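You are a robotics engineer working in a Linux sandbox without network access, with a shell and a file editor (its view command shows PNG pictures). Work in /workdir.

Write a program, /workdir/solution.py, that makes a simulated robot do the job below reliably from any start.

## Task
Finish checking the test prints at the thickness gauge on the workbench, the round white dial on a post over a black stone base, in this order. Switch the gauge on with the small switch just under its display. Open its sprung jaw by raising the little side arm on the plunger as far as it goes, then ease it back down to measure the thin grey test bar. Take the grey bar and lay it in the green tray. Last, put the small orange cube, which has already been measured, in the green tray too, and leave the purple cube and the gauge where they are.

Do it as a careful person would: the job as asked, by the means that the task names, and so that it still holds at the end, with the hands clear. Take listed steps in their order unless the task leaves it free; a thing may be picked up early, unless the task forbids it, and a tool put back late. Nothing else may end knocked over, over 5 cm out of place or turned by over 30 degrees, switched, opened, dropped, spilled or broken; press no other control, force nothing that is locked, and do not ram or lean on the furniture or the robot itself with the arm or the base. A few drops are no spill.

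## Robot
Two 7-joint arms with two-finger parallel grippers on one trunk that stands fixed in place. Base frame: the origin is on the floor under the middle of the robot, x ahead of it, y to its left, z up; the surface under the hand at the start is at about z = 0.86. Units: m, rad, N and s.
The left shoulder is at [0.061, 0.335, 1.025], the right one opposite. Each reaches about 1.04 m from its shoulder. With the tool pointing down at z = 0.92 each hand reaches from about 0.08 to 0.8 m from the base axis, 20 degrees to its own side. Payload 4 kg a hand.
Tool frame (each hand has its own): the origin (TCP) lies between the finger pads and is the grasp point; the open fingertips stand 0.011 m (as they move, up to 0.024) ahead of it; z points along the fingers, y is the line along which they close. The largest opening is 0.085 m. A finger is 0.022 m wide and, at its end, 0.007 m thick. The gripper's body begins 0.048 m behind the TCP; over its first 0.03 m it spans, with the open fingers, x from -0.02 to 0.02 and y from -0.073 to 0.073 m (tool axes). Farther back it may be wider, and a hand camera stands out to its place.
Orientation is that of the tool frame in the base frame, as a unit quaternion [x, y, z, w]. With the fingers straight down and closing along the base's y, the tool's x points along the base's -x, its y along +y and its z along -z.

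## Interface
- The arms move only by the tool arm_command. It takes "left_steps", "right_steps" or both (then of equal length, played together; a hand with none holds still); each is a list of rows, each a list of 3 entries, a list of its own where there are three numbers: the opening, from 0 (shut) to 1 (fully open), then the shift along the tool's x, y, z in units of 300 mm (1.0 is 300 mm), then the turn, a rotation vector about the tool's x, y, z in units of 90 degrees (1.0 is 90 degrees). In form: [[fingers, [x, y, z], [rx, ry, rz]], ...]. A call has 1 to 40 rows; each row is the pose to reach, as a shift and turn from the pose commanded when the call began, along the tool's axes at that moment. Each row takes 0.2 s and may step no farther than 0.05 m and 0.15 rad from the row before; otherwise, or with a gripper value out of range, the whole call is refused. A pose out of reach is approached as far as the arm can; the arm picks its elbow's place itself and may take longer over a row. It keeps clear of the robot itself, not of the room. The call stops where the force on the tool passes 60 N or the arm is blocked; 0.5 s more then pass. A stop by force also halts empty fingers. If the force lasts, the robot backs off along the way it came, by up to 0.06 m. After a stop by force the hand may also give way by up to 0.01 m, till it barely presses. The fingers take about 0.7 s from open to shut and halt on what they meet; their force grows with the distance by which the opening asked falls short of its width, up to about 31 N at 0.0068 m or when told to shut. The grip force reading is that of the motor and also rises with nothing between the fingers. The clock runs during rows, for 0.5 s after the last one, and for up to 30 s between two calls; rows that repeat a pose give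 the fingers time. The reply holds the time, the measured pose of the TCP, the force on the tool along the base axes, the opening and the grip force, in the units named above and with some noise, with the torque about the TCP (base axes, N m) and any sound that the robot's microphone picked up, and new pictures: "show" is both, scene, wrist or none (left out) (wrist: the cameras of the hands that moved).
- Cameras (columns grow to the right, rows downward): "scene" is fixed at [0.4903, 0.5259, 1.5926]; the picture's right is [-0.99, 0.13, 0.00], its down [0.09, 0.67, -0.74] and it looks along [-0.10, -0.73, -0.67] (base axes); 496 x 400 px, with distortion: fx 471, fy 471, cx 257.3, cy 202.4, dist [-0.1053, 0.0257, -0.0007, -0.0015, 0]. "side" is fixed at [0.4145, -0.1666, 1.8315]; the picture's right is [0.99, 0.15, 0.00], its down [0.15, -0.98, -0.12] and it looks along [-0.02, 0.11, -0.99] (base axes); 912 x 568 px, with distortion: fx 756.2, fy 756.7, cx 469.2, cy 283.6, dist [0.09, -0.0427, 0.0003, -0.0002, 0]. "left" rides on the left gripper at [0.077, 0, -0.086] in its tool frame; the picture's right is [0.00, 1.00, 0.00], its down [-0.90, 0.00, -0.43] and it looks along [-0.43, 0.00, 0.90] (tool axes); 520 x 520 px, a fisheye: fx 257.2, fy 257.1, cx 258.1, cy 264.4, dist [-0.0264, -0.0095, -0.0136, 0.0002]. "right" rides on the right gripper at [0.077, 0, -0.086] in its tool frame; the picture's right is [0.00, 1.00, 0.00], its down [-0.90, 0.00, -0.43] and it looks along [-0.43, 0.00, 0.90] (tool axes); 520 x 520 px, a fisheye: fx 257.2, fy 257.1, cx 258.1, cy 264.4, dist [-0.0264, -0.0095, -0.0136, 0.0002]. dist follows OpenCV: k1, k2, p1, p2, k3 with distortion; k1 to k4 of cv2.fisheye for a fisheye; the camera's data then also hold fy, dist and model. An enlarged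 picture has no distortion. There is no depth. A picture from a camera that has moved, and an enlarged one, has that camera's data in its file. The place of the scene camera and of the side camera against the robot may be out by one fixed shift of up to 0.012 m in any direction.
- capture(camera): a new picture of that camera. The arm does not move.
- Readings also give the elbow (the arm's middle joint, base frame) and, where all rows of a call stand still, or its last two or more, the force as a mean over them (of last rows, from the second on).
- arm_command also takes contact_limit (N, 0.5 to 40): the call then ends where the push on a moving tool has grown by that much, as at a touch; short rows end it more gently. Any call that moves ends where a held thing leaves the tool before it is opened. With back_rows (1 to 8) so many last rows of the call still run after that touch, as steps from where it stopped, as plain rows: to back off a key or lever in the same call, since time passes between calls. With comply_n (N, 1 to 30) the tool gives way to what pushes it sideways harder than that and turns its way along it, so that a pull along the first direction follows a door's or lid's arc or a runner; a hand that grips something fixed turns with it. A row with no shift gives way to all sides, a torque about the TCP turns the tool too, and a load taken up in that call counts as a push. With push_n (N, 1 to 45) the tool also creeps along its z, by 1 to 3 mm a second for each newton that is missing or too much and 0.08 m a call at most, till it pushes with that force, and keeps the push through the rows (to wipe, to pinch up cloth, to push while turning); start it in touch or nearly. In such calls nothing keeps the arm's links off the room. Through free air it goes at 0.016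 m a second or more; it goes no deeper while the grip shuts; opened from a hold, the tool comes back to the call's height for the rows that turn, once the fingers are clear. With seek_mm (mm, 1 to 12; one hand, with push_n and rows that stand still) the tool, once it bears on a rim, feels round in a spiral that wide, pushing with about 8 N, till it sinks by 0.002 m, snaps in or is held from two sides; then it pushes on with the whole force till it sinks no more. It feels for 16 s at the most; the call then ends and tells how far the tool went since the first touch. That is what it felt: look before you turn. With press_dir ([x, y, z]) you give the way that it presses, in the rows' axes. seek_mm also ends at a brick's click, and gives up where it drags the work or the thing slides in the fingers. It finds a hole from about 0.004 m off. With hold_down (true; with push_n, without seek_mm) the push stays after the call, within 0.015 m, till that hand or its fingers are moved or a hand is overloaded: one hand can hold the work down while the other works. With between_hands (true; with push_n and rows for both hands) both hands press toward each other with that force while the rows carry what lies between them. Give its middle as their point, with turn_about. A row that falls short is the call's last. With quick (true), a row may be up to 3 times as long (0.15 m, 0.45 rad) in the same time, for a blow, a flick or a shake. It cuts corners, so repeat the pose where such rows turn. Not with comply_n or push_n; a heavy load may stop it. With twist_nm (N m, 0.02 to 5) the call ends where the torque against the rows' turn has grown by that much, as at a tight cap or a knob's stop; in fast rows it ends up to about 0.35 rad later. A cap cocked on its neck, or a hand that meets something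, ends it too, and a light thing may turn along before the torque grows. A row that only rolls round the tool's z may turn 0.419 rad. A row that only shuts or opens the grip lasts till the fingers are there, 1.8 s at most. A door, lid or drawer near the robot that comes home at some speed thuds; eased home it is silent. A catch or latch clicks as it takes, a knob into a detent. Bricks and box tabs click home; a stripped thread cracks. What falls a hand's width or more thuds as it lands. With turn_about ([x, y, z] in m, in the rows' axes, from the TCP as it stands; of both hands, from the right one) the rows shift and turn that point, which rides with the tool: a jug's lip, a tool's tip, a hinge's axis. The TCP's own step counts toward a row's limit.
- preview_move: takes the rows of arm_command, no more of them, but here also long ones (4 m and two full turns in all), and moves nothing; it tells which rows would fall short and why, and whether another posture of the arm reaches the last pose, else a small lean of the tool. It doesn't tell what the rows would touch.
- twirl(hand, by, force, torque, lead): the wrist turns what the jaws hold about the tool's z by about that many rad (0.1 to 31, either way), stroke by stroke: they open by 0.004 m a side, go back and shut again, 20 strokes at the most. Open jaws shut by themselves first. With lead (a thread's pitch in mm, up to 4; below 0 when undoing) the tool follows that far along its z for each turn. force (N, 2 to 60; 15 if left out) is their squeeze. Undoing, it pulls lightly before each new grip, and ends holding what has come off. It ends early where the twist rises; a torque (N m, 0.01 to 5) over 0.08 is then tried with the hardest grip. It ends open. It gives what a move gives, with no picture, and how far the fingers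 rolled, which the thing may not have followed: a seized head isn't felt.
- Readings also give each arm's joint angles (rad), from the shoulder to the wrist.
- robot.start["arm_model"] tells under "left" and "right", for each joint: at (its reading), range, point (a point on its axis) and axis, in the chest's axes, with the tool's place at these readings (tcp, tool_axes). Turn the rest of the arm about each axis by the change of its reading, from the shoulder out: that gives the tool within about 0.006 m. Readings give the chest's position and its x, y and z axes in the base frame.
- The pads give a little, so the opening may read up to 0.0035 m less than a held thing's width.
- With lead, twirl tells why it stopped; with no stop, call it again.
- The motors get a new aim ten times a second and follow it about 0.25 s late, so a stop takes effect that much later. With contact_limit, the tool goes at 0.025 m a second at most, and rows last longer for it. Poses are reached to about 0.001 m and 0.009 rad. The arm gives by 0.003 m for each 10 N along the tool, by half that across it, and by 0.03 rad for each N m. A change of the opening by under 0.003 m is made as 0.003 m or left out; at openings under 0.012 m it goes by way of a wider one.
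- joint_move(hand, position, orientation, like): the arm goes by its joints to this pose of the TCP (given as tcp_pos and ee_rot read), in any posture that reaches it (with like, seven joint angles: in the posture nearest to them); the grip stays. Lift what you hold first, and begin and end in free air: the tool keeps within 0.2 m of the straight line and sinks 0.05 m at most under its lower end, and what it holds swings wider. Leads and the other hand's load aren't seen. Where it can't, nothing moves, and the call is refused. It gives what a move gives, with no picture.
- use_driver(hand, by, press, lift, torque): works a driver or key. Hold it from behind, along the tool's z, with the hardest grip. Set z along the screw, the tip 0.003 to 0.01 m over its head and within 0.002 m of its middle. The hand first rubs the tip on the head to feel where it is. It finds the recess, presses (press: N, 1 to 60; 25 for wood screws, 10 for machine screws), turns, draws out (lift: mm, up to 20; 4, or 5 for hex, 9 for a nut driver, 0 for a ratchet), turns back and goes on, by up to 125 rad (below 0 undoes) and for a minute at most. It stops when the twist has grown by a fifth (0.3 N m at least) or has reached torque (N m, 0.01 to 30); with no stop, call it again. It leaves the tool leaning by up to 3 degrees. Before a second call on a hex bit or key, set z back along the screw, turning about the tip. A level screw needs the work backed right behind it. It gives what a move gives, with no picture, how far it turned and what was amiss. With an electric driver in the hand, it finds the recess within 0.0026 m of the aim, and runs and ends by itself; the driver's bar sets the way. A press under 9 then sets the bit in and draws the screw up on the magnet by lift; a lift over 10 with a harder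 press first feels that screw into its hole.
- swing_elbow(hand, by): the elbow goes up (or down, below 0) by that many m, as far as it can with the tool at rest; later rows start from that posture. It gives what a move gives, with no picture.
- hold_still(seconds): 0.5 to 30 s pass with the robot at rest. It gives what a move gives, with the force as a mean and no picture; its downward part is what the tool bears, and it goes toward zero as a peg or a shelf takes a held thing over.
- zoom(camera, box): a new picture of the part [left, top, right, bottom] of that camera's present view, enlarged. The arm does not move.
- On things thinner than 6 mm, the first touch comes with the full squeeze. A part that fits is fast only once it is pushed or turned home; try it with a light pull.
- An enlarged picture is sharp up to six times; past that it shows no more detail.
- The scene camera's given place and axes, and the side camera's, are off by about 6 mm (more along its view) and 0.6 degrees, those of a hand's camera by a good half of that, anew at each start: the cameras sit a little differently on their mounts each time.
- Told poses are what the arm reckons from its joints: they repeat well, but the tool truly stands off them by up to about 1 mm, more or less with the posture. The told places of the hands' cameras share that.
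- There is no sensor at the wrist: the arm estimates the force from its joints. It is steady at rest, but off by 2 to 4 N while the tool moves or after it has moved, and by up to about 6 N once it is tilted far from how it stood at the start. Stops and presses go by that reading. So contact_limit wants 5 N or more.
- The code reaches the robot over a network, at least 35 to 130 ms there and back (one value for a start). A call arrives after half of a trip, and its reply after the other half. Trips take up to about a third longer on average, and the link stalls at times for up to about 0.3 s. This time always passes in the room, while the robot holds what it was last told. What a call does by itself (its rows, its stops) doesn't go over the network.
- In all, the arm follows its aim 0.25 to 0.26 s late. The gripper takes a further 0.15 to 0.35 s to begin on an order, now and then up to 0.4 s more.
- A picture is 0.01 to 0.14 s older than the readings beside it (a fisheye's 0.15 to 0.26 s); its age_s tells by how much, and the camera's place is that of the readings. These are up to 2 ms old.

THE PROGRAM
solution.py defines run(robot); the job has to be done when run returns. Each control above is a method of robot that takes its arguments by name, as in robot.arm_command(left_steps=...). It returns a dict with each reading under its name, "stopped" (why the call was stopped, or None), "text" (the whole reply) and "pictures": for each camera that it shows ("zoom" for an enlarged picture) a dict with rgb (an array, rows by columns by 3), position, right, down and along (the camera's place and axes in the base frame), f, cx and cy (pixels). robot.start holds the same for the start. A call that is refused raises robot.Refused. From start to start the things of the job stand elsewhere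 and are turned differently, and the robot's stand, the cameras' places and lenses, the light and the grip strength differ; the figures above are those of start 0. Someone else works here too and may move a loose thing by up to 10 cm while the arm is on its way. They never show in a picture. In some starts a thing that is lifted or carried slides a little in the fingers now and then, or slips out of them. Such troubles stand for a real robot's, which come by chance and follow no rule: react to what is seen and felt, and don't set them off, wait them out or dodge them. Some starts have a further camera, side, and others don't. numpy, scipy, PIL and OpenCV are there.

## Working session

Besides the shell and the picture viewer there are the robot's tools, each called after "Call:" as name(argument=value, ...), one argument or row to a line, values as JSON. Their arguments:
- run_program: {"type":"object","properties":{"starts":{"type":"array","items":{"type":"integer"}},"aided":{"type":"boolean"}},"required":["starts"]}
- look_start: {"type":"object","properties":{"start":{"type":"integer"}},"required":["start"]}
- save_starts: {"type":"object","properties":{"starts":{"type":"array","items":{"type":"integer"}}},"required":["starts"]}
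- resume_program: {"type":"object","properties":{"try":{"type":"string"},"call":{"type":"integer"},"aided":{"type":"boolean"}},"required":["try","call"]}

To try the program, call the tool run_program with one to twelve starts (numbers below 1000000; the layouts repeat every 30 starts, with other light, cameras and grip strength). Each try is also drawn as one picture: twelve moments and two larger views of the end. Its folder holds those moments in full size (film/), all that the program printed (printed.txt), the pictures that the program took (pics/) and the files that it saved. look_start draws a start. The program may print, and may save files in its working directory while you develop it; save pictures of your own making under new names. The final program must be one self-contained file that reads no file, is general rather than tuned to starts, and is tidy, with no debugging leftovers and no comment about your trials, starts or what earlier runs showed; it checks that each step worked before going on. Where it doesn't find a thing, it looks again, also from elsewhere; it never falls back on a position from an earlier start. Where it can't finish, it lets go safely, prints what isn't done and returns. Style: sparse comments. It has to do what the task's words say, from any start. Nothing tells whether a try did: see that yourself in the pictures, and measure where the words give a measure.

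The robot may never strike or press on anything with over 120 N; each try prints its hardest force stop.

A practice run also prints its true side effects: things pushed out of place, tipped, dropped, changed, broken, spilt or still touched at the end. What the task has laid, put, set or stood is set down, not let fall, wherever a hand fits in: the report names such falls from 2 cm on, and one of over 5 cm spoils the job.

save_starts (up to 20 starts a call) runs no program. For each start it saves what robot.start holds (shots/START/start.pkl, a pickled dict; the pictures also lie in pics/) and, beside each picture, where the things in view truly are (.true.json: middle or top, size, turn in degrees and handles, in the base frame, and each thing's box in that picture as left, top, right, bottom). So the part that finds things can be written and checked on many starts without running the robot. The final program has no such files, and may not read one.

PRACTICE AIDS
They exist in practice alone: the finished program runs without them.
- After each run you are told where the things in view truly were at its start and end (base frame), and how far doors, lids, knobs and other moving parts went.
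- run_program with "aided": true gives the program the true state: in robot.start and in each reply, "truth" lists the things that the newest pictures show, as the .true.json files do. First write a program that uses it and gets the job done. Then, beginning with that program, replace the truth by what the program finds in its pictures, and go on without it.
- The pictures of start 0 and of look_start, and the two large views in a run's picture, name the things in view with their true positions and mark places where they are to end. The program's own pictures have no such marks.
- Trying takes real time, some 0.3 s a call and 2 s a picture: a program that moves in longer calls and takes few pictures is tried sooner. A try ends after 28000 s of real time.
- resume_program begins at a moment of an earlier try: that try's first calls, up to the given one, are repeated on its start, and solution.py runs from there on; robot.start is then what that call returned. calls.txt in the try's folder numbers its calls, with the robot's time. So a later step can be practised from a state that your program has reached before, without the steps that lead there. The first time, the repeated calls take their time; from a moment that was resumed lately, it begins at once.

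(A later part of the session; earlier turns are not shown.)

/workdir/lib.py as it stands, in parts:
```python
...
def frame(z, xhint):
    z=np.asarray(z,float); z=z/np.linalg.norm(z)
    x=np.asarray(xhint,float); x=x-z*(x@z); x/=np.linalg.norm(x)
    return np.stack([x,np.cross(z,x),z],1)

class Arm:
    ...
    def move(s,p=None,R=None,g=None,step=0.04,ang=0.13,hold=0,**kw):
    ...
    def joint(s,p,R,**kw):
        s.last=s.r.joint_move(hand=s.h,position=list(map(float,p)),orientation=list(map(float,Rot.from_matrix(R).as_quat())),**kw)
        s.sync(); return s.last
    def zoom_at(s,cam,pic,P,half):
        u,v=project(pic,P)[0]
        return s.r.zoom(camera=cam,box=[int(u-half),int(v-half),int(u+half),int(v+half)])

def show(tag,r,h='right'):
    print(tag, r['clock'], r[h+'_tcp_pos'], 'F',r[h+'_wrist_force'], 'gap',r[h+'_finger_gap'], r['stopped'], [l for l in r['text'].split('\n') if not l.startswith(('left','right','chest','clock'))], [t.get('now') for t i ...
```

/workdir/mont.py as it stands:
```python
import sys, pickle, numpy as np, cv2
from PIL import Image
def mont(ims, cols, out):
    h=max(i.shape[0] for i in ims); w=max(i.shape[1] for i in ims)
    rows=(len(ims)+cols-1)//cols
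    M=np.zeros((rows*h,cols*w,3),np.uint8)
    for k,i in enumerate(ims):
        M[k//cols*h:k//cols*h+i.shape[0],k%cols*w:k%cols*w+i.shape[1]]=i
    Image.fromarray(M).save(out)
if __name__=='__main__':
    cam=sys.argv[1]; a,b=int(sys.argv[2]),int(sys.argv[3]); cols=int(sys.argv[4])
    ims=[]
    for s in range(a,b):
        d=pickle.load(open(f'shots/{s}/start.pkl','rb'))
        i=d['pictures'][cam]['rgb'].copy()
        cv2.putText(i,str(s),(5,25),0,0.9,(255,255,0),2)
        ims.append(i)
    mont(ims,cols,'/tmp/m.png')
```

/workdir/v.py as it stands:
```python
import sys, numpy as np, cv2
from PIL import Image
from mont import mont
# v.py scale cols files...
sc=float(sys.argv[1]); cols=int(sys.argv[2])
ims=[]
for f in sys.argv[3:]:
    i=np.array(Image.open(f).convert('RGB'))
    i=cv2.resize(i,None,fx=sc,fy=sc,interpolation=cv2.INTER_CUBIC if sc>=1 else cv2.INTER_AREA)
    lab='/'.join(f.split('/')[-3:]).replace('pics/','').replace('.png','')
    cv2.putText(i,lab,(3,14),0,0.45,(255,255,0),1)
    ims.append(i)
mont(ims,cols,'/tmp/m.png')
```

View /tmp/m.png

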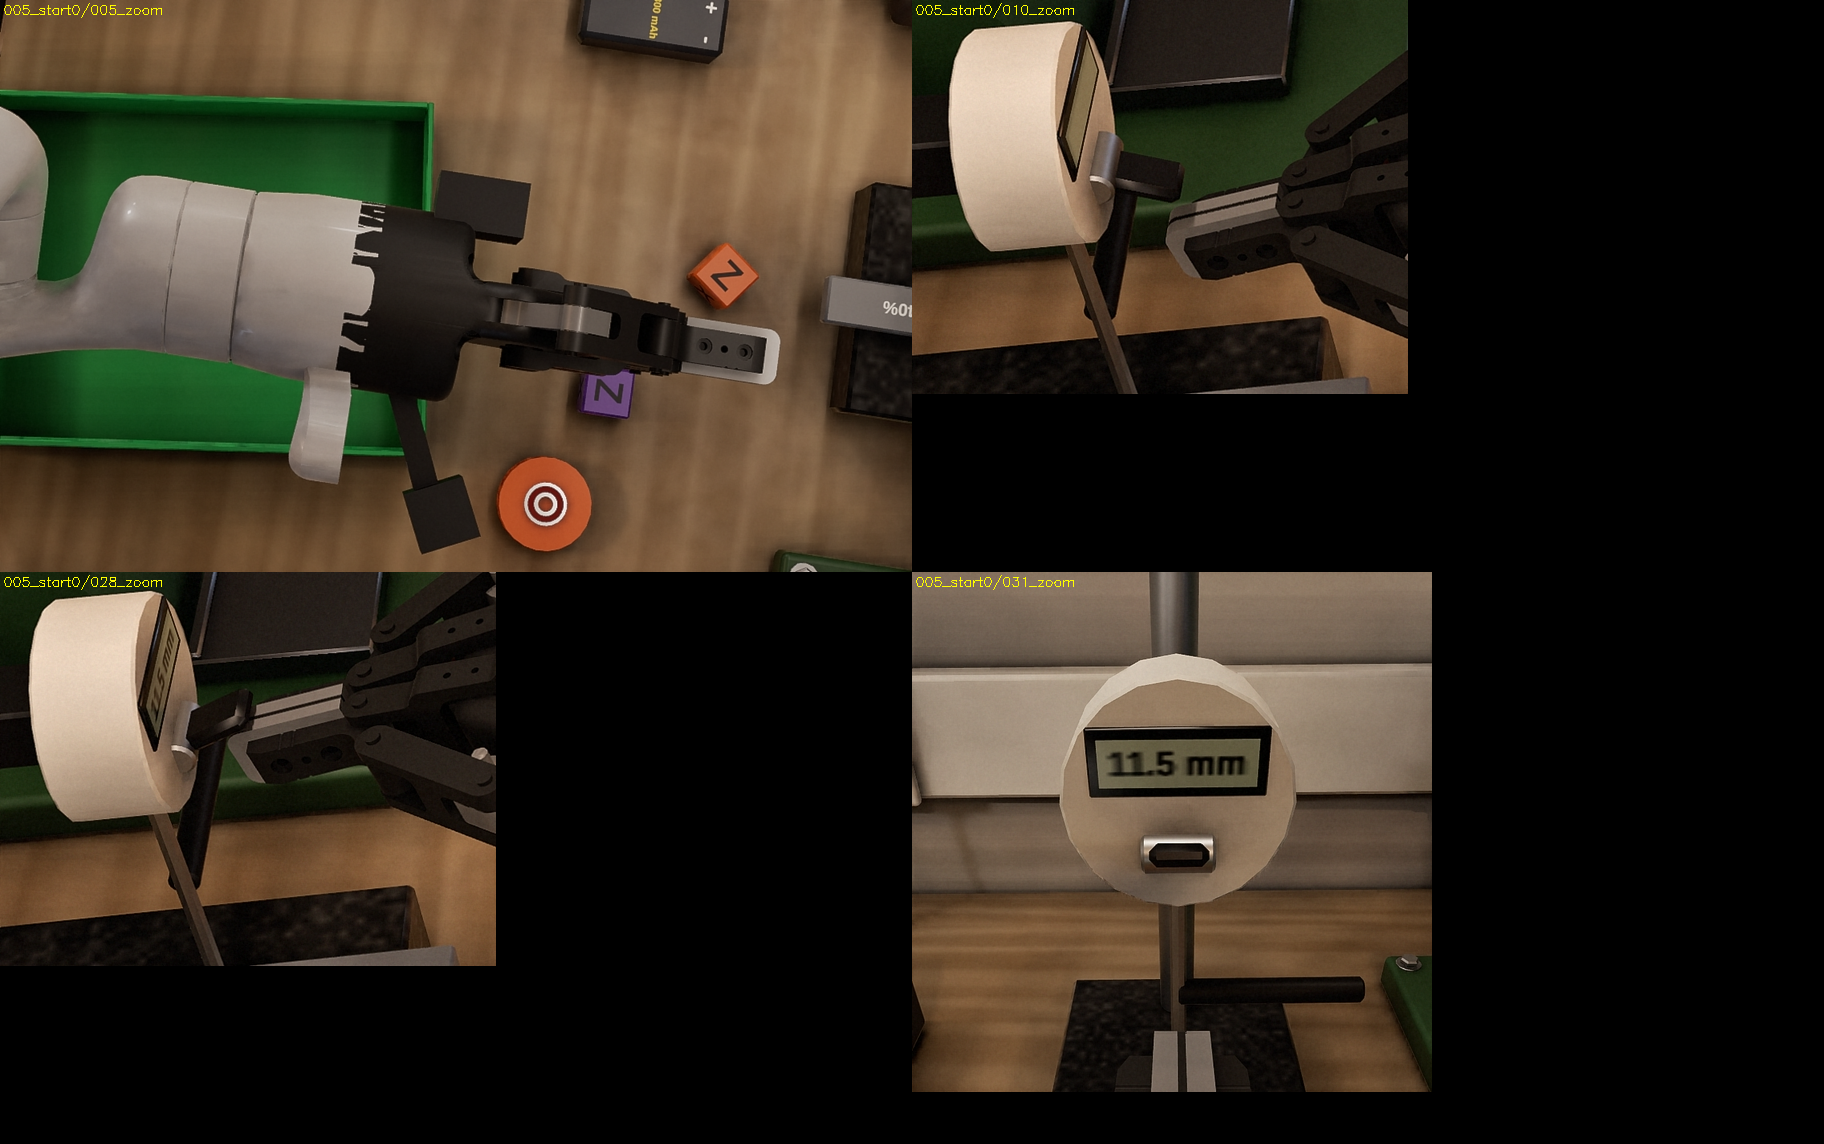

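```bash
cd /workdir; python3 - <<'E'
import pickle
for s in range(0,30):
    d=pickle.load(open(f'shots/{s}/start.pkl','rb'))
    print(s,d['left_joint angles'],d['right_joint angles'],d['left_ee_rot'])
E
cat > solution.py <<'E'
import sys; sys.path.insert(0,'/workdir')
exec(open('/workdir/lib.py').read())
def aim(pitch,yaw=0):
    p,y=np.radians([pitch,yaw]); return np.array([np.cos(p)*np.cos(y),np.cos(p)*np.sin(y),-np.sin(p)])
def run(robot):
    a=Arm(robot,'right'); b=Arm(robot,'left')
    side=robot.start['pictures']['side']; sc=robot.start['pictures']['scene']
    b.move([0.35,0.35,1.15])
    R=frame(aim(15),[0,0,1])
    a.joint([0.58,-0.07,1.05],R); print(a.last['right_joint angles'])
    a.move([0.6,-0.07,1.0],R,g=0.0,hold=3)
    def tcp(c): return np.array(c)-R@np.array([0.011,0,0.024])
    a.move(tcp([0.686,-0.07,1.005]),step=0.01); show('under',a.last)
    r=a.move(tcp([0.686,-0.07,1.029]),step=0.002,show='wrist'); show('flick',r)
    a.move(a.p+[-0.04,0,-0.005])
    a.move(tcp([0.64,-0.125,0.95]))
    r=a.move(tcp([0.727,-0.125,0.95]),step=0.01,hold=3,show='wrist'); show('under rod',r); print(a.last['right_joint angles'])
    a.zoom_at('side',side,[0.70,-0.1,0.96],80)
    for z in list(np.arange(0.956,0.966,0.002))+[0.975,0.985,0.99]+list(np.arange(0.994,1.006,0.002)):
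        r=a.move(tcp([0.727,-0.125,z]),step=0.003,hold=3,show='wrist'); show(f'z {z:.3f}',r)
        if abs(r['right_wrist_force'][2])>12: break
    a.zoom_at('right',r['pictures']['right'],[0.70,-0.07,1.03],90)
    r=a.move(tcp([0.727,-0.125,0.95]),step=0.003,hold=3,show='wrist'); show('down',r)
    a.move(tcp([0.64,-0.125,0.95]))
    a.move([0.55,-0.3,1.12]); print(a.last['right_joint angles'])
    Rb=frame(aim(62),[-1,0,0])
    b.move([0.58,-0.075,1.05],Rb,g=0.6); show('pre',b.last,'left'); print(b.last['left_joint angles'])
    r=b.move([0.625,-0.075,0.965],Rb,show='both'); show('pre',b.last,'left')
    r=b.move([0.646,-0.075,0.923],step=0.01,show='wrist'); show('at',r,'left'); print(b.last['left_joint angles'])
    r=b.move(g=0.0,hold=5,show='wrist'); show('grip',r,'left'); print(r['left_grasp_force'])
    b.zoom_at('side',side,[0.68,-0.07,0.92],80)
    for k in range(5):
        r=b.move(b.p+[-0.01,0,0],step=0.003,hold=2,show='wrist'); show('pull',r,'left')
    r=b.move(b.p+[-0.06,0,0.04],show='both'); show('out',r,'left')
    b.zoom_at('left',r['pictures']['left'],b.p+[0.04,0,-0.02],110)
E
```

```text
0 [0.197, 0.309, -0.421, 1.227, 0.124, 1.63, 2.55] [1.433, -0.14, 0.831, 1.361, 0.108, 1.873, 2.567] [0.0, 1.0, 0.0, 0.0]
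1 [-0.66, 0.463, -1.515, 1.489, 0.464, 1.618, 2.316] [-0.096, 0.215, -0.611, 1.302, 0.124, 1.66, 2.649] [0.0, 1.0, 0.0, 0.001]
2 [0.08, 0.148, -0.304, 1.337, 0.044, 1.663, 2.766] [-0.368, 0.316, -1.038, 1.426, 0.272, 1.552, 2.487] [0.001, 1.0, 0.0, 0.0]
3 [0.464, 0.089, -0.134, 1.367, 0.012, 1.686, 2.546] [-0.447, 0.337, -1.145, 1.438, 0.305, 1.559, 2.461] [0.001, 1.0, 0.0, 0.0]
4 [-0.002, 0.265, -0.574, 1.381, 0.143, 1.536, 2.581] [0.653, 0.175, -0.003, 1.269, 0.0, 1.698, 2.484] [0.001, 1.0, 0.0, 0.0]
5 [0.703, 0.239, 0.005, 1.121, -0.002, 1.782, 2.442] [1.401, -0.18, 0.775, 1.374, 0.133, 1.895, 2.55] [-0.001, 1.0, 0.0, 0.0]
6 [-0.145, 0.274, -0.745, 1.4, 0.185, 1.539, 2.555] [0.154, 0.075, -0.447, 1.41, 0.033, 1.663, 2.545] [0.0, 1.0, 0.0, 0.0]
7 [0.429, 0.147, -0.232, 1.215, 0.033, 1.784, 2.491] [-0.293, 0.234, -0.853, 1.311, 0.176, 1.674, 2.615] [0.001, 1.0, 0.0, 0.0]
8 [0.134, 0.328, -0.52, 1.293, 0.161, 1.56, 2.51] [0.56, 0.003, 0.054, 1.389, 0.0, 1.747, 2.634] [0.001, 1.0, 0.0, 0.0]
9 [0.55, 0.082, -0.026, 1.325, 0.002, 1.733, 2.566] [-0.565, 0.202, -1.068, 1.358, 0.178, 1.682, 2.667] [0.0, 1.0, 0.0, 0.0]
10 [0.667, 0.187, 0.009, 1.197, -0.002, 1.758, 2.484] [-0.408, 0.297, -1.049, 1.445, 0.257, 1.545, 2.515] [0.0, 1.0, 0.0, -0.001]
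11 [0.471, 0.056, -0.091, 1.375, 0.005, 1.707, 2.581] [0.548, 0.037, 0.024, 1.283, -0.002, 1.822, 2.616] [0.001, 1.0, -0.001, 0.002]
12 [0.59, 0.171, -0.08, 1.344, 0.014, 1.627, 2.471] [-0.44, 0.23, -1.004, 1.281, 0.199, 1.728, 2.623] [0.0, 1.0, 0.0, 0.001]
13 [0.567, 0.093, -0.023, 1.358, 0.002, 1.689, 2.553] [0.546, 0.04, 0.016, 1.302, 0.0, 1.798, 2.609] [0.001, 1.0, 0.0, 0.001]
14 [0.628, 0.232, -0.103, 1.307, 0.024, 1.602, 2.414] [-0.693, 0.286, -1.283, 1.52, 0.274, 1.539, 2.553] [0.001, 1.0, 0.0, 0.001]
15 [-0.035, 0.229, -0.557, 1.356, 0.12, 1.592, 2.634] [-0.033, 0.239, -0.578, 1.314, 0.131, 1.623, 2.616] [0.0, 1.0, 0.0, 0.0]
16 [0.571, 0.077, 0.002, 1.335, 0.0, 1.731, 2.571] [0.23, 0.093, -0.389, 1.401, 0.035, 1.653, 2.525] [0.0, 1.0, 0.0, 0.0]
17 [0.038, 0.073, -0.229, 1.354, 0.017, 1.716, 2.878] [0.63, 0.155, -0.016, 1.309, 0.002, 1.677, 2.498] [0.001, 1.0, 0.0, -0.001]
18 [0.52, 0.007, 0.01, 1.372, -0.002, 1.763, 2.634] [-0.002, 0.26, -0.578, 1.304, 0.141, 1.616, 2.588] [0.001, 1.0, 0.0, -0.001]
19 [0.6, 0.077, 0.03, 1.365, -0.002, 1.7, 2.571] [0.08, 0.311, -0.569, 1.227, 0.166, 1.649, 2.527] [0.0, 1.0, 0.0, 0.0]
20 [-0.063, 0.276, -0.66, 1.381, 0.168, 1.539, 2.559] [0.543, 0.072, -0.012, 1.248, 0.0, 1.824, 2.59] [0.001, 1.0, -0.001, 0.001]
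21 [-0.134, 0.213, -0.648, 1.335, 0.129, 1.635, 2.649] [-0.295, 0.297, -0.937, 1.417, 0.239, 1.545, 2.517] [0.001, 1.0, 0.0, 0.0]
22 [0.648, 0.225, -0.049, 1.098, 0.01, 1.815, 2.447] [-0.792, 0.37, -1.532, 1.41, 0.374, 1.705, 2.457] [-0.001, 1.0, -0.001, 0.001]
23 [0.222, 0.344, -0.438, 1.26, 0.143, 1.567, 2.505] [1.806, -0.325, 1.187, 1.339, 0.319, 1.913, 2.611] [0.0, 1.0, 0.0, 0.0]
24 [0.56, 0.063, 0.003, 1.333, 0.0, 1.744, 2.583] [-0.225, 0.232, -0.771, 1.361, 0.161, 1.611, 2.615] [0.0, 1.0, 0.0, 0.0]
25 [0.552, 0.159, -0.106, 1.241, 0.019, 1.744, 2.489] [0.588, 0.075, 0.016, 1.382, 0.0, 1.686, 2.569] [0.001, 1.0, 0.001, 0.0]
26 [0.101, 0.257, -0.445, 1.372, 0.112, 1.536, 2.604] [0.627, 0.182, -0.031, 1.157, 0.005, 1.803, 2.485] [0.001, 1.0, 0.0, 0.002]
27 [0.295, 0.037, -0.25, 1.426, 0.009, 1.679, 2.599] [0.487, 0.059, -0.077, 1.4, 0.005, 1.681, 2.578] [0.001, 1.0, 0.0, 0.0]
28 [0.649, 0.209, -0.047, 1.267, 0.01, 1.665, 2.445] [1.859, -0.374, 1.229, 1.593, 0.351, 1.672, 2.529] [0.0, 1.0, 0.0, 0.0]
29 [0.665, 0.166, 0.024, 1.241, -0.003, 1.735, 2.499] [-0.408, 0.236, -0.944, 1.478, 0.19, 1.525, 2.609] [0.0, 1.0, 0.0, 0.0]
```

Call:
run_program(
  starts=[0],
  aided=true,
)

```text
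start 0: the program ran to its end; ended at 78 s after 39 calls; force stops 0; side effects: coupon is still touched; picture: runs/006_start0/film.png
truly, at the start (base frame, m): thickness gauge power switch middle [0.688, -0.07, 1.026], turned to -24.0 degrees (shut -24.0, open 24.0); thickness gauge lifter middle [0.715, -0.091, 0.96], slid to 0.0115 (shut 0.0, open 0.05); printed test bar middle [0.691, -0.075, 0.901], turned 180.0 degrees; done tray top [0.32, -0.11, 0.863], turned -173.0 degrees; test cube middle [0.593, -0.069, 0.872], turned -38.0 degrees; drone battery middle [0.536, 0.127, 0.873], turned -88.0 degrees; drone battery middle [0.524, 0.192, 0.873], turned -82.0 degrees; drone battery middle [0.538, 0.062, 0.873], turned -90.0 degrees; drone battery charger power switch middle [0.653, 0.102, 0.883], turned to -24.0 degrees (shut -24.0, open 24.0); done tray middle [0.32, -0.11, 0.885], turned -173.0 degrees; test cube middle [0.54, -0.138, 0.872], turned -90.0 degrees; drone battery charger middle [0.74, 0.18, 0.889], turned -90.0 degrees; finished sensor board middle [0.547, 0.4, 0.864], turned -85.0 degrees; spool roller middle [0.516, -0.2, 0.869], turned -94.0 degrees; board test jig lever middle [0.769, 0.385, 1.199], turned to -0.0 degrees (shut 0.0, open 95.0); spool roller middle [0.519, -0.275, 0.869], turned -96.0 degrees
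truly, at the end (base frame, m): thickness gauge power switch middle [0.689, -0.071, 1.036], turned to 24.0 degrees (shut -24.0, open 24.0); thickness gauge lifter middle [0.716, -0.092, 0.949], slid to -0.0 (shut 0.0, open 0.05); printed test bar middle [0.581, -0.075, 0.941], turned 179.0 degrees; done tray top [0.32, -0.11, 0.863], turned -173.0 degrees; test cube middle [0.593, -0.069, 0.872], turned -38.0 degrees; test cube middle [0.54, -0.138, 0.872], turned -90.0 degrees; spool roller middle [0.516, -0.2, 0.869], turned -94.0 degrees; drone battery middle [0.538, 0.062, 0.873], turned -90.0 degrees; arbor press ram middle [0.72, -0.3, 1.123], slid to -0.0 (shut 0.0, open 0.07); thickness gauge middle [0.74, -0.071, 0.98], turned -90.0 degrees; drone battery middle [0.536, 0.127, 0.873], turned -88.0 degrees; spool roller middle [0.519, -0.275, 0.869], turned -96.0 degrees; drone battery charger power switch middle [0.653, 0.102, 0.883], turned to -24.0 degrees (shut -24.0, open 24.0); done tray middle [0.32, -0.11, 0.885], turned -173.0 degrees; spool roller middle [0.53, -0.35, 0.869], turned -85.0 degrees; arbor press lever middle [0.769, -0.375, 1.259], turned to -0.0 degrees (shut 0.0, open 95.0)
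truly, parts that move: thickness gauge power switch turns from -24 (shut) to 24 (open) degrees: -24 at the start, -24 to 24 on the way, 24 at the end; thickness gauge lifter slides from 0 (shut) to 50 (open) mm: 11.5 at the start, -0 to 50 on the way, -0 at the end; drone battery charger power switch turns from -24 (shut) to 24 (open) degrees: -24 at the start, -24 to -24 on the way, -24 at the end; board test jig lever turns from 0 (shut) to 95 (open) degrees: -0 at the start, -0 to -0 on the way, -0 at the end; board test jig pin plate slides from 0 (shut) to 70 (open) mm: -0 at the start, -0 to -0 on the way, -0 at the end; arbor press ram slides from 0 (shut) to 70 (open) mm: -0 at the start, -0 to -0 on the way, -0 at the end; arbor press lever turns from 0 (shut) to 95 (open) degrees: -0 at the start, -0 to -0 on the way, -0 at the end
04, -0.1247, 0.9454] F [1.3, -0.1, 0.2] gap 0.0 None [] [24.0, 0.0115]
[0.059, 0.946, -0.719, 2.009, 2.534, 1.344, -2.482]
z 0.956 32.2 [0.7008, -0.1246, 0.9513] F [1.6, -0.7, -0.5] gap 0.0 None [] [24.0, 0.0115]
z 0.958 33.6 [0.701, -0.1246, 0.9534] F [2.1, -0.8, -0.6] gap 0.0 None [] [24.0, 0.0115]
z 0.960 34.9 [0.7008, -0.1248, 0.9548] F [1.8, -0.8, -0.8] gap 0.0 None [] [24.0, 0.0126]
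z 0.962 36.3 [0.7009, -0.1246, 0.9566] F [1.6, -0.2, -2.5] gap 0.0 None [] [24.0, 0.0143]
z 0.964 37.6 [0.7009, -0.1249, 0.9591] F [1.3, -0.4, -3.1] gap 0.0 None [] [24.0, 0.0167]
z 0.966 39.0 [0.7009, -0.1246, 0.9607] F [1.8, 0.1, -2.4] gap 0.0 None [] [24.0, 0.0183]
z 0.975 41.0 [0.7008, -0.1247, 0.9697] F [0.9, 0.1, -2.5] gap 0.0 None [] [24.0, 0.0274]
z 0.985 42.9 [0.7009, -0.1247, 0.9799] F [0.7, -0.4, -3.5] gap 0.0 None [] [24.0, 0.0373]
z 0.990 44.5 [0.7008, -0.1247, 0.9848] F [1.5, 1.4, -6.2] gap 0.0 None [] [24.0, 0.0422]
z 0.994 46.0 [0.7007, -0.125, 0.9891] F [1.6, 0.0, -5.8] gap 0.0 None [] [24.0, 0.0462]
z 0.996 47.4 [0.7007, -0.1249, 0.9906] F [1.3, -0.7, -6.5] gap 0.0 None ['heard: thud'] [24.0, 0.048]
z 0.998 48.7 [0.701, -0.1247, 0.9925] F [0.6, -0.2, -7.2] gap 0.0 None [] [24.0, 0.05]
z 1.000 50.1 [0.701, -0.1247, 0.9926] F [0.1, -0.1, -11.0] gap 0.0 None [] [24.0, 0.05]
z 1.002 51.5 [0.7013, -0.1247, 0.9929] F [0.3, -0.2, -13.9] gap 0.0 None [] [24.0, 0.05]
down 56.3 [0.7015, -0.1245, 0.9454] F [1.2, -0.7, 0.0] gap 0.0 None [] [24.0, 0.0115]
[-0.876, 0.035, -1.026, 2.45, 2.885, 0.651, -2.95]
pre 63.0 [0.5799, -0.0754, 1.0501] F [-1.1, 0.4, 0.2] gap 0.0513 None [] [24.0, 0.0115]
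[0.4, 0.794, -0.997, 1.079, 1.105, 1.408, 1.869]
pre 64.3 [0.6247, -0.0746, 0.9644] F [-0.4, -0.5, -1.1] gap 0.0513 None [] [24.0, 0.0115]
at 65.9 [0.6458, -0.0747, 0.9224] F [-0.4, -0.3, -0.6] gap 0.0513 None [] [24.0, 0.0115]
[0.37, 0.986, -0.904, 1.114, 1.222, 1.192, 1.82]
grip 68.2 [0.6457, -0.075, 0.9229] F [-0.4, -0.2, -1.1] gap 0.024 None [] [24.0, 0.0115]
31.1
pull 70.1 [0.6362, -0.0752, 0.9231] F [1.8, -0.4, -0.5] gap 0.024 None [] [24.0, 0.0115]
pull 71.8 [0.6257, -0.075, 0.9231] F [2.3, -0.1, -0.4] gap 0.024 None [] [24.0, 0.0115]
pull 73.6 [0.6158, -0.0749, 0.9231] F [2.2, -0.4, 0.2] gap 0.024 None [] [24.0, 0.0115]
pull 75.3 [0.606, -0.0751, 0.923] F [1.4, -0.3, -0.2] gap 0.024 None [] [24.0, -0.0]
pull 77.1 [0.5961, -0.075, 0.9232] F [1.2, 0.4, -1.1] gap 0.024 None [] [24.0, -0.0]
out 78.0 [0.5353, -0.0749, 0.9632] F [-0.2, 0.2, -1.3] gap 0.024 None [] [24.0, -0.0]
```

```bash
cd /workdir; head -8 runs/006_start0/printed.txt; ls runs/006_start0/pics/*png | tr '\n' ' '; python3 v.py 1 2 $(ls runs/006_start0/pics/*zoom.png | head -4)
```

```text
[0.213, 0.667, -0.929, 2.143, 2.126, 1.461, -2.396]
under 22.1 [0.6603, -0.0697, 1.0004] F [2.1, 0.1, 1.0] gap 0.0 None [] [-24.0, 0.0115]
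flick 25.3 [0.6603, -0.0696, 1.0252] F [1.4, 0.1, 0.4] gap 0.0 None ['heard: click'] [24.0, 0.0115]
under rod 30.4 [0.7004, -0.1247, 0.9454] F [1.3, -0.1, 0.2] gap 0.0 None [] [24.0, 0.0115]
[0.059, 0.946, -0.719, 2.009, 2.534, 1.344, -2.482]
z 0.956 32.2 [0.7008, -0.1246, 0.9513] F [1.6, -0.7, -0.5] gap 0.0 None [] [24.0, 0.0115]
z 0.958 33.6 [0.701, -0.1246, 0.9534] F [2.1, -0.8, -0.6] gap 0.0 None [] [24.0, 0.0115]
z 0.960 34.9 [0.7008, -0.1248, 0.9548] F [1.8, -0.8, -0.8] gap 0.0 None [] [24.0, 0.0126]
runs/006_start0/pics/000_left.png runs/006_start0/pics/000_right.png runs/006_start0/pics/000_scene.png runs/006_start0/pics/000_side.png runs/006_start0/pics/006_right.png runs/006_start0/pics/010_right.png runs/006_start0/pics/012_zoom.png runs/006_start0/pics/013_right.png runs/006_start0/pics/014_right.png runs/006_start0/pics/015_right.png runs/006_start0/pics/016_right.png runs/006_start0/pics/018_right.png runs/006_start0/pics/019_right.png runs/006_start0/pics/020_right.png runs/006_start0/pics/021_right.png runs/006_start0/pics/023_right.png runs/006_start0/pics/024_right.png runs/006_start0/pics/025_right.png runs/006_start0/pics/026_right.png runs/006_start0/pics/028_right.png runs/006_start0/pics/029_right.png runs/006_start0/pics/030_zoom.png runs/006_start0/pics/031_right.png runs/006_start0/pics/037_left.png runs/006_start0/pics/037_scene.png runs/006_start0/pics/038_left.png runs/006_start0/pics/039_left.png runs/006_start0/pics/040_zoom.png runs/006_start0/pics/041_left.png runs/006_start0/pics/043_left.png runs/006_start0/pics/044_left.png runs/006_start0/pics/045_left.png runs/006_start0/pics/047_left.png runs/006_start0/pics/048_left.png runs/006_start0/pics/048_scene.png runs/006_start0/pics/049_zoom.png 
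```

View /tmp/m.png

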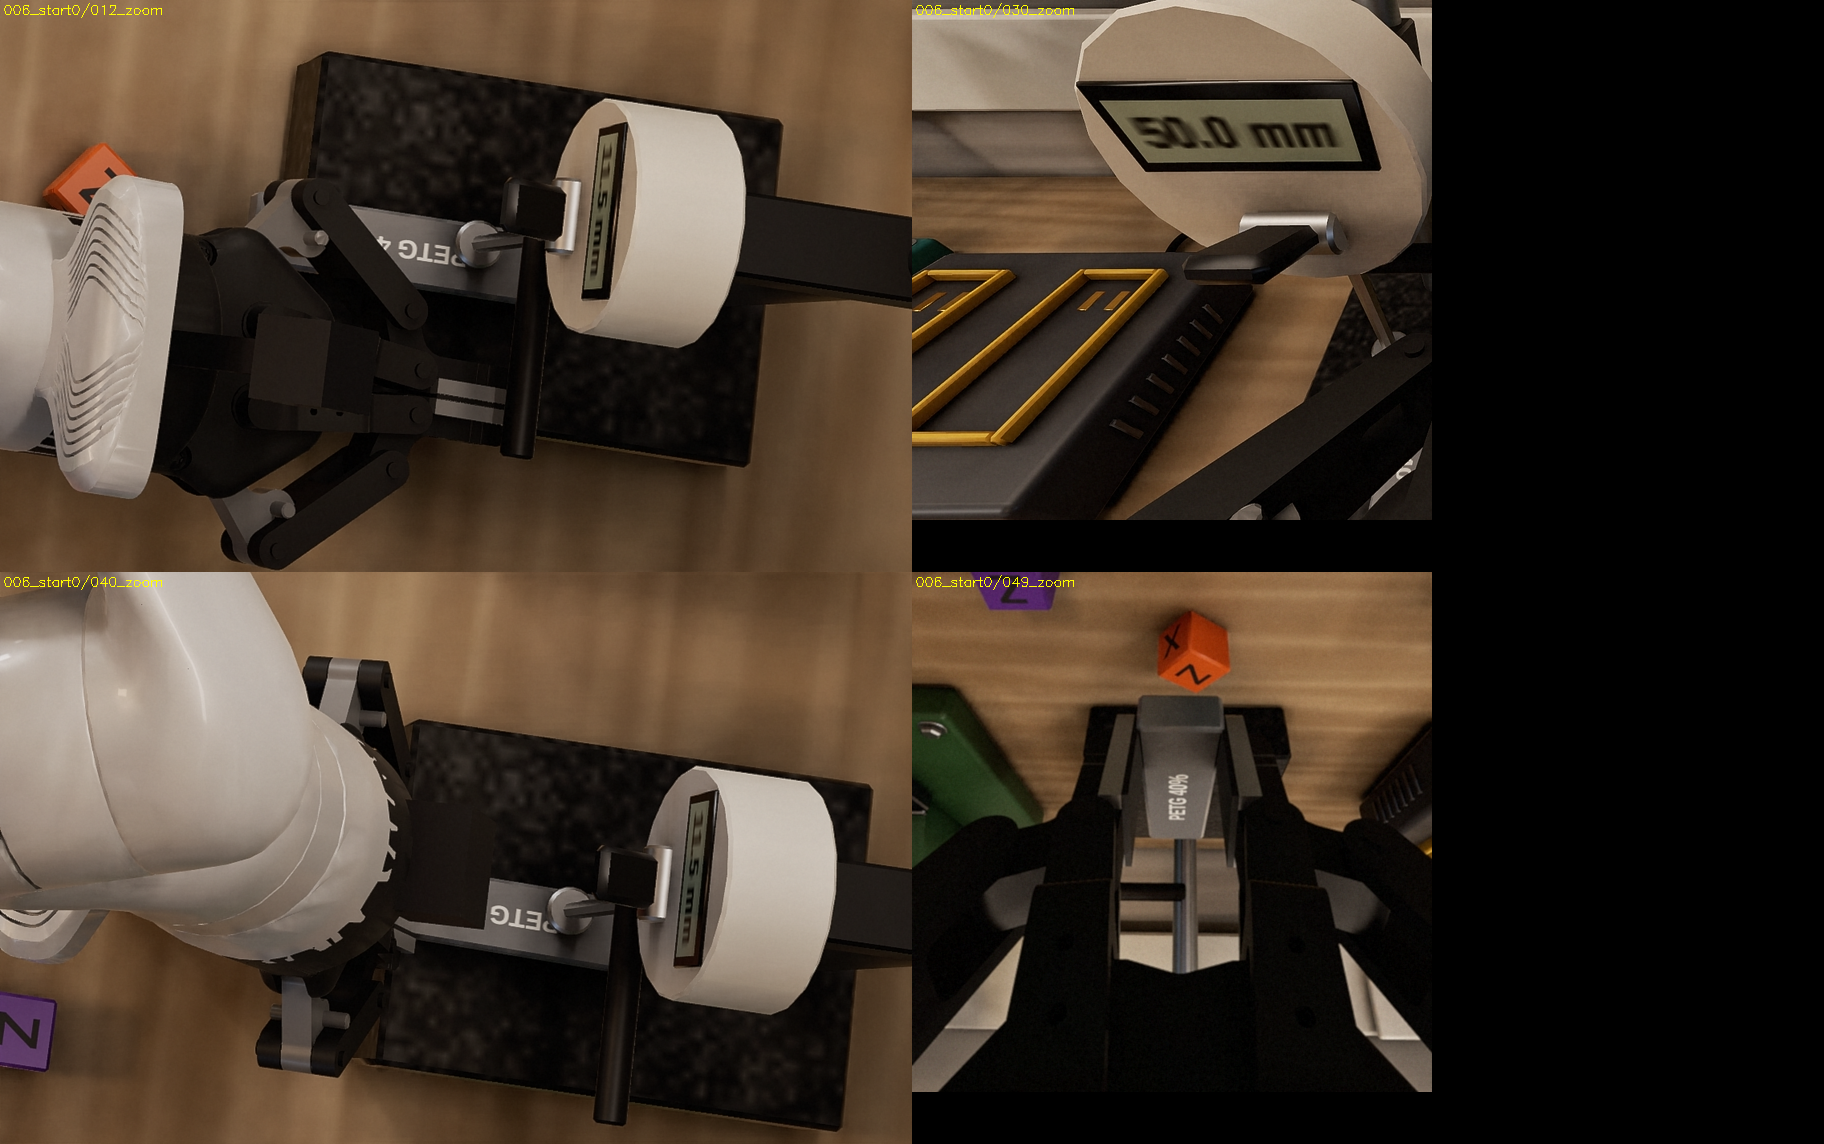

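```bash
cd /workdir; cat > kin.py <<'E'
import numpy as np, pickle
from scipy.spatial.transform import Rotation as Rot
from lib import frame
def aim(pitch,yaw=0):
    p,y=np.radians([pitch,yaw]); return np.array([np.cos(p)*np.cos(y),np.cos(p)*np.sin(y),-np.sin(p)])
class Kin:
    def __init__(s,start,hand):
        m=start['arm_model'][hand]; s.m={k:np.array(v) for k,v in m.items()}; s.c=np.array(start['chest position'])
    def fk(s,q):
        R=np.eye(3); t=np.zeros(3); pts=[];ax=[]
        for i in range(7):
            p=R@s.m['point'][i]+t; a=R@s.m['axis'][i]; a/=np.linalg.norm(a); pts.append(p+s.c); ax.append(a)
            Q=Rot.from_rotvec(a*(q[i]-s.m['at'][i])).as_matrix()
            R=Q@R; t=Q@(t-p)+p
        return R@s.m['tcp']+t+s.c, R@s.m['tool_axes'].T, np.array(pts), np.array(ax)
    def ik(s,p,R,q,n=200):
        q=np.array(q,float)
        for _ in range(n):
            P,Q,pts,ax=s.fk(q)
            e=np.r_[p-P,0.3*Rot.from_matrix(R@Q.T).as_rotvec()]
            if np.linalg.norm(e)<2e-4: break
            J=np.r_[np.cross(ax,P-pts).T,0.3*ax.T]
            dq=J.T@np.linalg.solve(J@J.T+1e-4*np.eye(6),e)
            q+=dq*min(1,0.2/np.abs(dq).max())
        return q,np.linalg.norm(e)
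if __name__=='__main__':
    np.set_printoptions(precision=3,suppress=True,linewidth=150)
    for st in (0,22,28):
        d=pickle.load(open(f'shots/{st}/start.pkl','rb'))
        k=Kin(d,'right')
        q0,_=k.ik(np.array([0.36,-0.2,1.2]),frame([0,0,-1],[-1,0,0]),d['right_joint angles'])
        q1,e=k.ik(np.array([0.5,-0.1,1.15]),frame(aim(20),[0,0,1]),[0.5,0.5,-0.5,2.2,-1,-1.4,0.6]); print(q0,q1,e)
        for t in np.linspace(0,1,7):
            P,R,pts,_=k.fk(q0+(q1-q0)*t); print('  ',P,R[:,2],pts[3])
    for p in ([0.66,-0.07,1.0],[0.7,-0.11,0.945],[0.75,-0.16,0.945],[0.75,-0.02,1.0],[0.6,-0.26,0.945],[0.6,0.08,1.0]):
        q,e=k.ik(np.array(p),frame(aim(15),[0,0,1]),q1); print(p,q,e,k.fk(q)[2][[3,5]].ravel())
E
python3 kin.py
```

```text
[ 1.383  0.039  1.047  1.344 -0.035  1.778  2.798] [ 0.402  0.087 -0.627  2.147 -1.506 -0.965  1.016] 2.4218279633719786e-05
   [ 0.36 -0.2   1.2 ] [ 0.  0. -1.] [ 0.073 -0.31   1.445]
   [ 0.406 -0.059  1.178] [ 0.168  0.346 -0.923] [ 0.075 -0.31   1.445]
   [0.432 0.056 1.193] [ 0.301  0.622 -0.723] [ 0.078 -0.31   1.445]
   [0.461 0.111 1.218] [ 0.472  0.73  -0.495] [ 0.082 -0.312  1.445]
   [0.496 0.098 1.222] [ 0.685  0.642 -0.345] [ 0.086 -0.314  1.445]
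   [0.517 0.022 1.192] [ 0.87   0.38  -0.315] [ 0.089 -0.318  1.445]
   [ 0.5  -0.1   1.15] [ 0.94   0.    -0.342] [ 0.093 -0.323  1.444]
[-0.686  0.299 -1.526  1.292  0.308  1.824  2.383] [ 0.402  0.087 -0.627  2.146 -1.507 -0.965  1.017] 2.4434306483644046e-05
   [ 0.36 -0.2   1.2 ] [ 0. -0. -1.] [ 0.144 -0.414  1.429]
   [ 0.351 -0.035  1.173] [ 0.008  0.377 -0.926] [ 0.145 -0.389  1.433]
   [0.342 0.096 1.186] [ 0.046  0.683 -0.729] [ 0.142 -0.368  1.436]
   [0.37  0.165 1.211] [ 0.222  0.835 -0.503] [ 0.133 -0.349  1.439]
   [0.433 0.155 1.215] [ 0.522  0.775 -0.356] [ 0.121 -0.336  1.441]
   [0.492 0.061 1.188] [ 0.815  0.479 -0.324] [ 0.107 -0.327  1.443]
   [ 0.5  -0.1   1.15] [ 0.94   0.    -0.342] [ 0.093 -0.323  1.444]
[ 2.211 -0.189  1.555  1.348  0.194  1.792  2.529] [ 0.402  0.087 -0.627  2.146 -1.507 -0.965  1.017] 2.4838820272105453e-05
   [ 0.36 -0.2   1.2 ] [ 0. -0. -1.] [ 0.113 -0.381  1.439]
   [ 0.364 -0.048  1.207] [ 0.141  0.402 -0.905] [ 0.087 -0.378  1.442]
   [0.36  0.076 1.242] [ 0.236  0.697 -0.677] [ 0.069 -0.366  1.444]
   [0.382 0.141 1.272] [ 0.386  0.816 -0.429] [ 0.061 -0.35   1.445]
   [0.437 0.132 1.267] [ 0.623  0.733 -0.273] [ 0.064 -0.334  1.445]
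   [0.492 0.047 1.218] [ 0.856  0.444 -0.264] [ 0.075 -0.324  1.445]
   [ 0.5  -0.1   1.15] [ 0.94   0.    -0.342] [ 0.093 -0.323  1.444]
[0.66, -0.07, 1.0] [ 0.391  0.71  -0.458  2.008 -0.863 -1.184  0.57 ] 3.299083469449116e-05 [ 0.314 -0.232  1.345  0.361 -0.07   1.08 ]
[0.7, -0.11, 0.945] [ 0.298  0.842 -0.394  1.995 -0.662 -1.194  0.455] 5.3104239081484094e-05 [ 0.36  -0.244  1.307  0.401 -0.11   1.025]
[0.75, -0.16, 0.945] [ 0.159  0.855 -0.366  1.925 -0.52  -1.073  0.448] 2.9271824713208977e-06 [ 0.373 -0.286  1.302  0.451 -0.16   1.025]
[0.75, -0.02, 1.0] [ 0.402  0.843 -0.437  1.65  -0.9   -1.035  0.772] 1.3812920747016265e-06 [ 0.35  -0.213  1.306  0.451 -0.02   1.08 ]
[0.6, -0.26, 0.945] [ 0.047  0.765 -0.312  2.498 -0.318 -1.465  0.179] 8.742774488171032e-07 [ 0.35  -0.322  1.329  0.301 -0.26   1.025]
[0.6, 0.08, 1.0] [ 0.699  0.836 -0.539  1.735 -1.134 -1.363  0.761] 9.095462730042175e-05 [ 0.301 -0.135  1.309  0.301  0.08   1.08 ]
```

```bash
cd /workdir; python3 - <<'E'
import pickle, cv2, numpy as np
from mont import mont
ims=[]
for s in range(10,40):
    d=pickle.load(open(f'shots/{s}/start.pkl','rb'))
    i=d['pictures']['right']['rgb'][60:440,70:470].copy()
    i=cv2.resize(i,None,fx=0.85,fy=0.85,interpolation=cv2.INTER_AREA)
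    cv2.putText(i,str(s),(5,25),0,0.9,(255,255,0),2); ims.append(i)
mont(ims,6,'/tmp/m.png')
E
```

```text
(no output)
```

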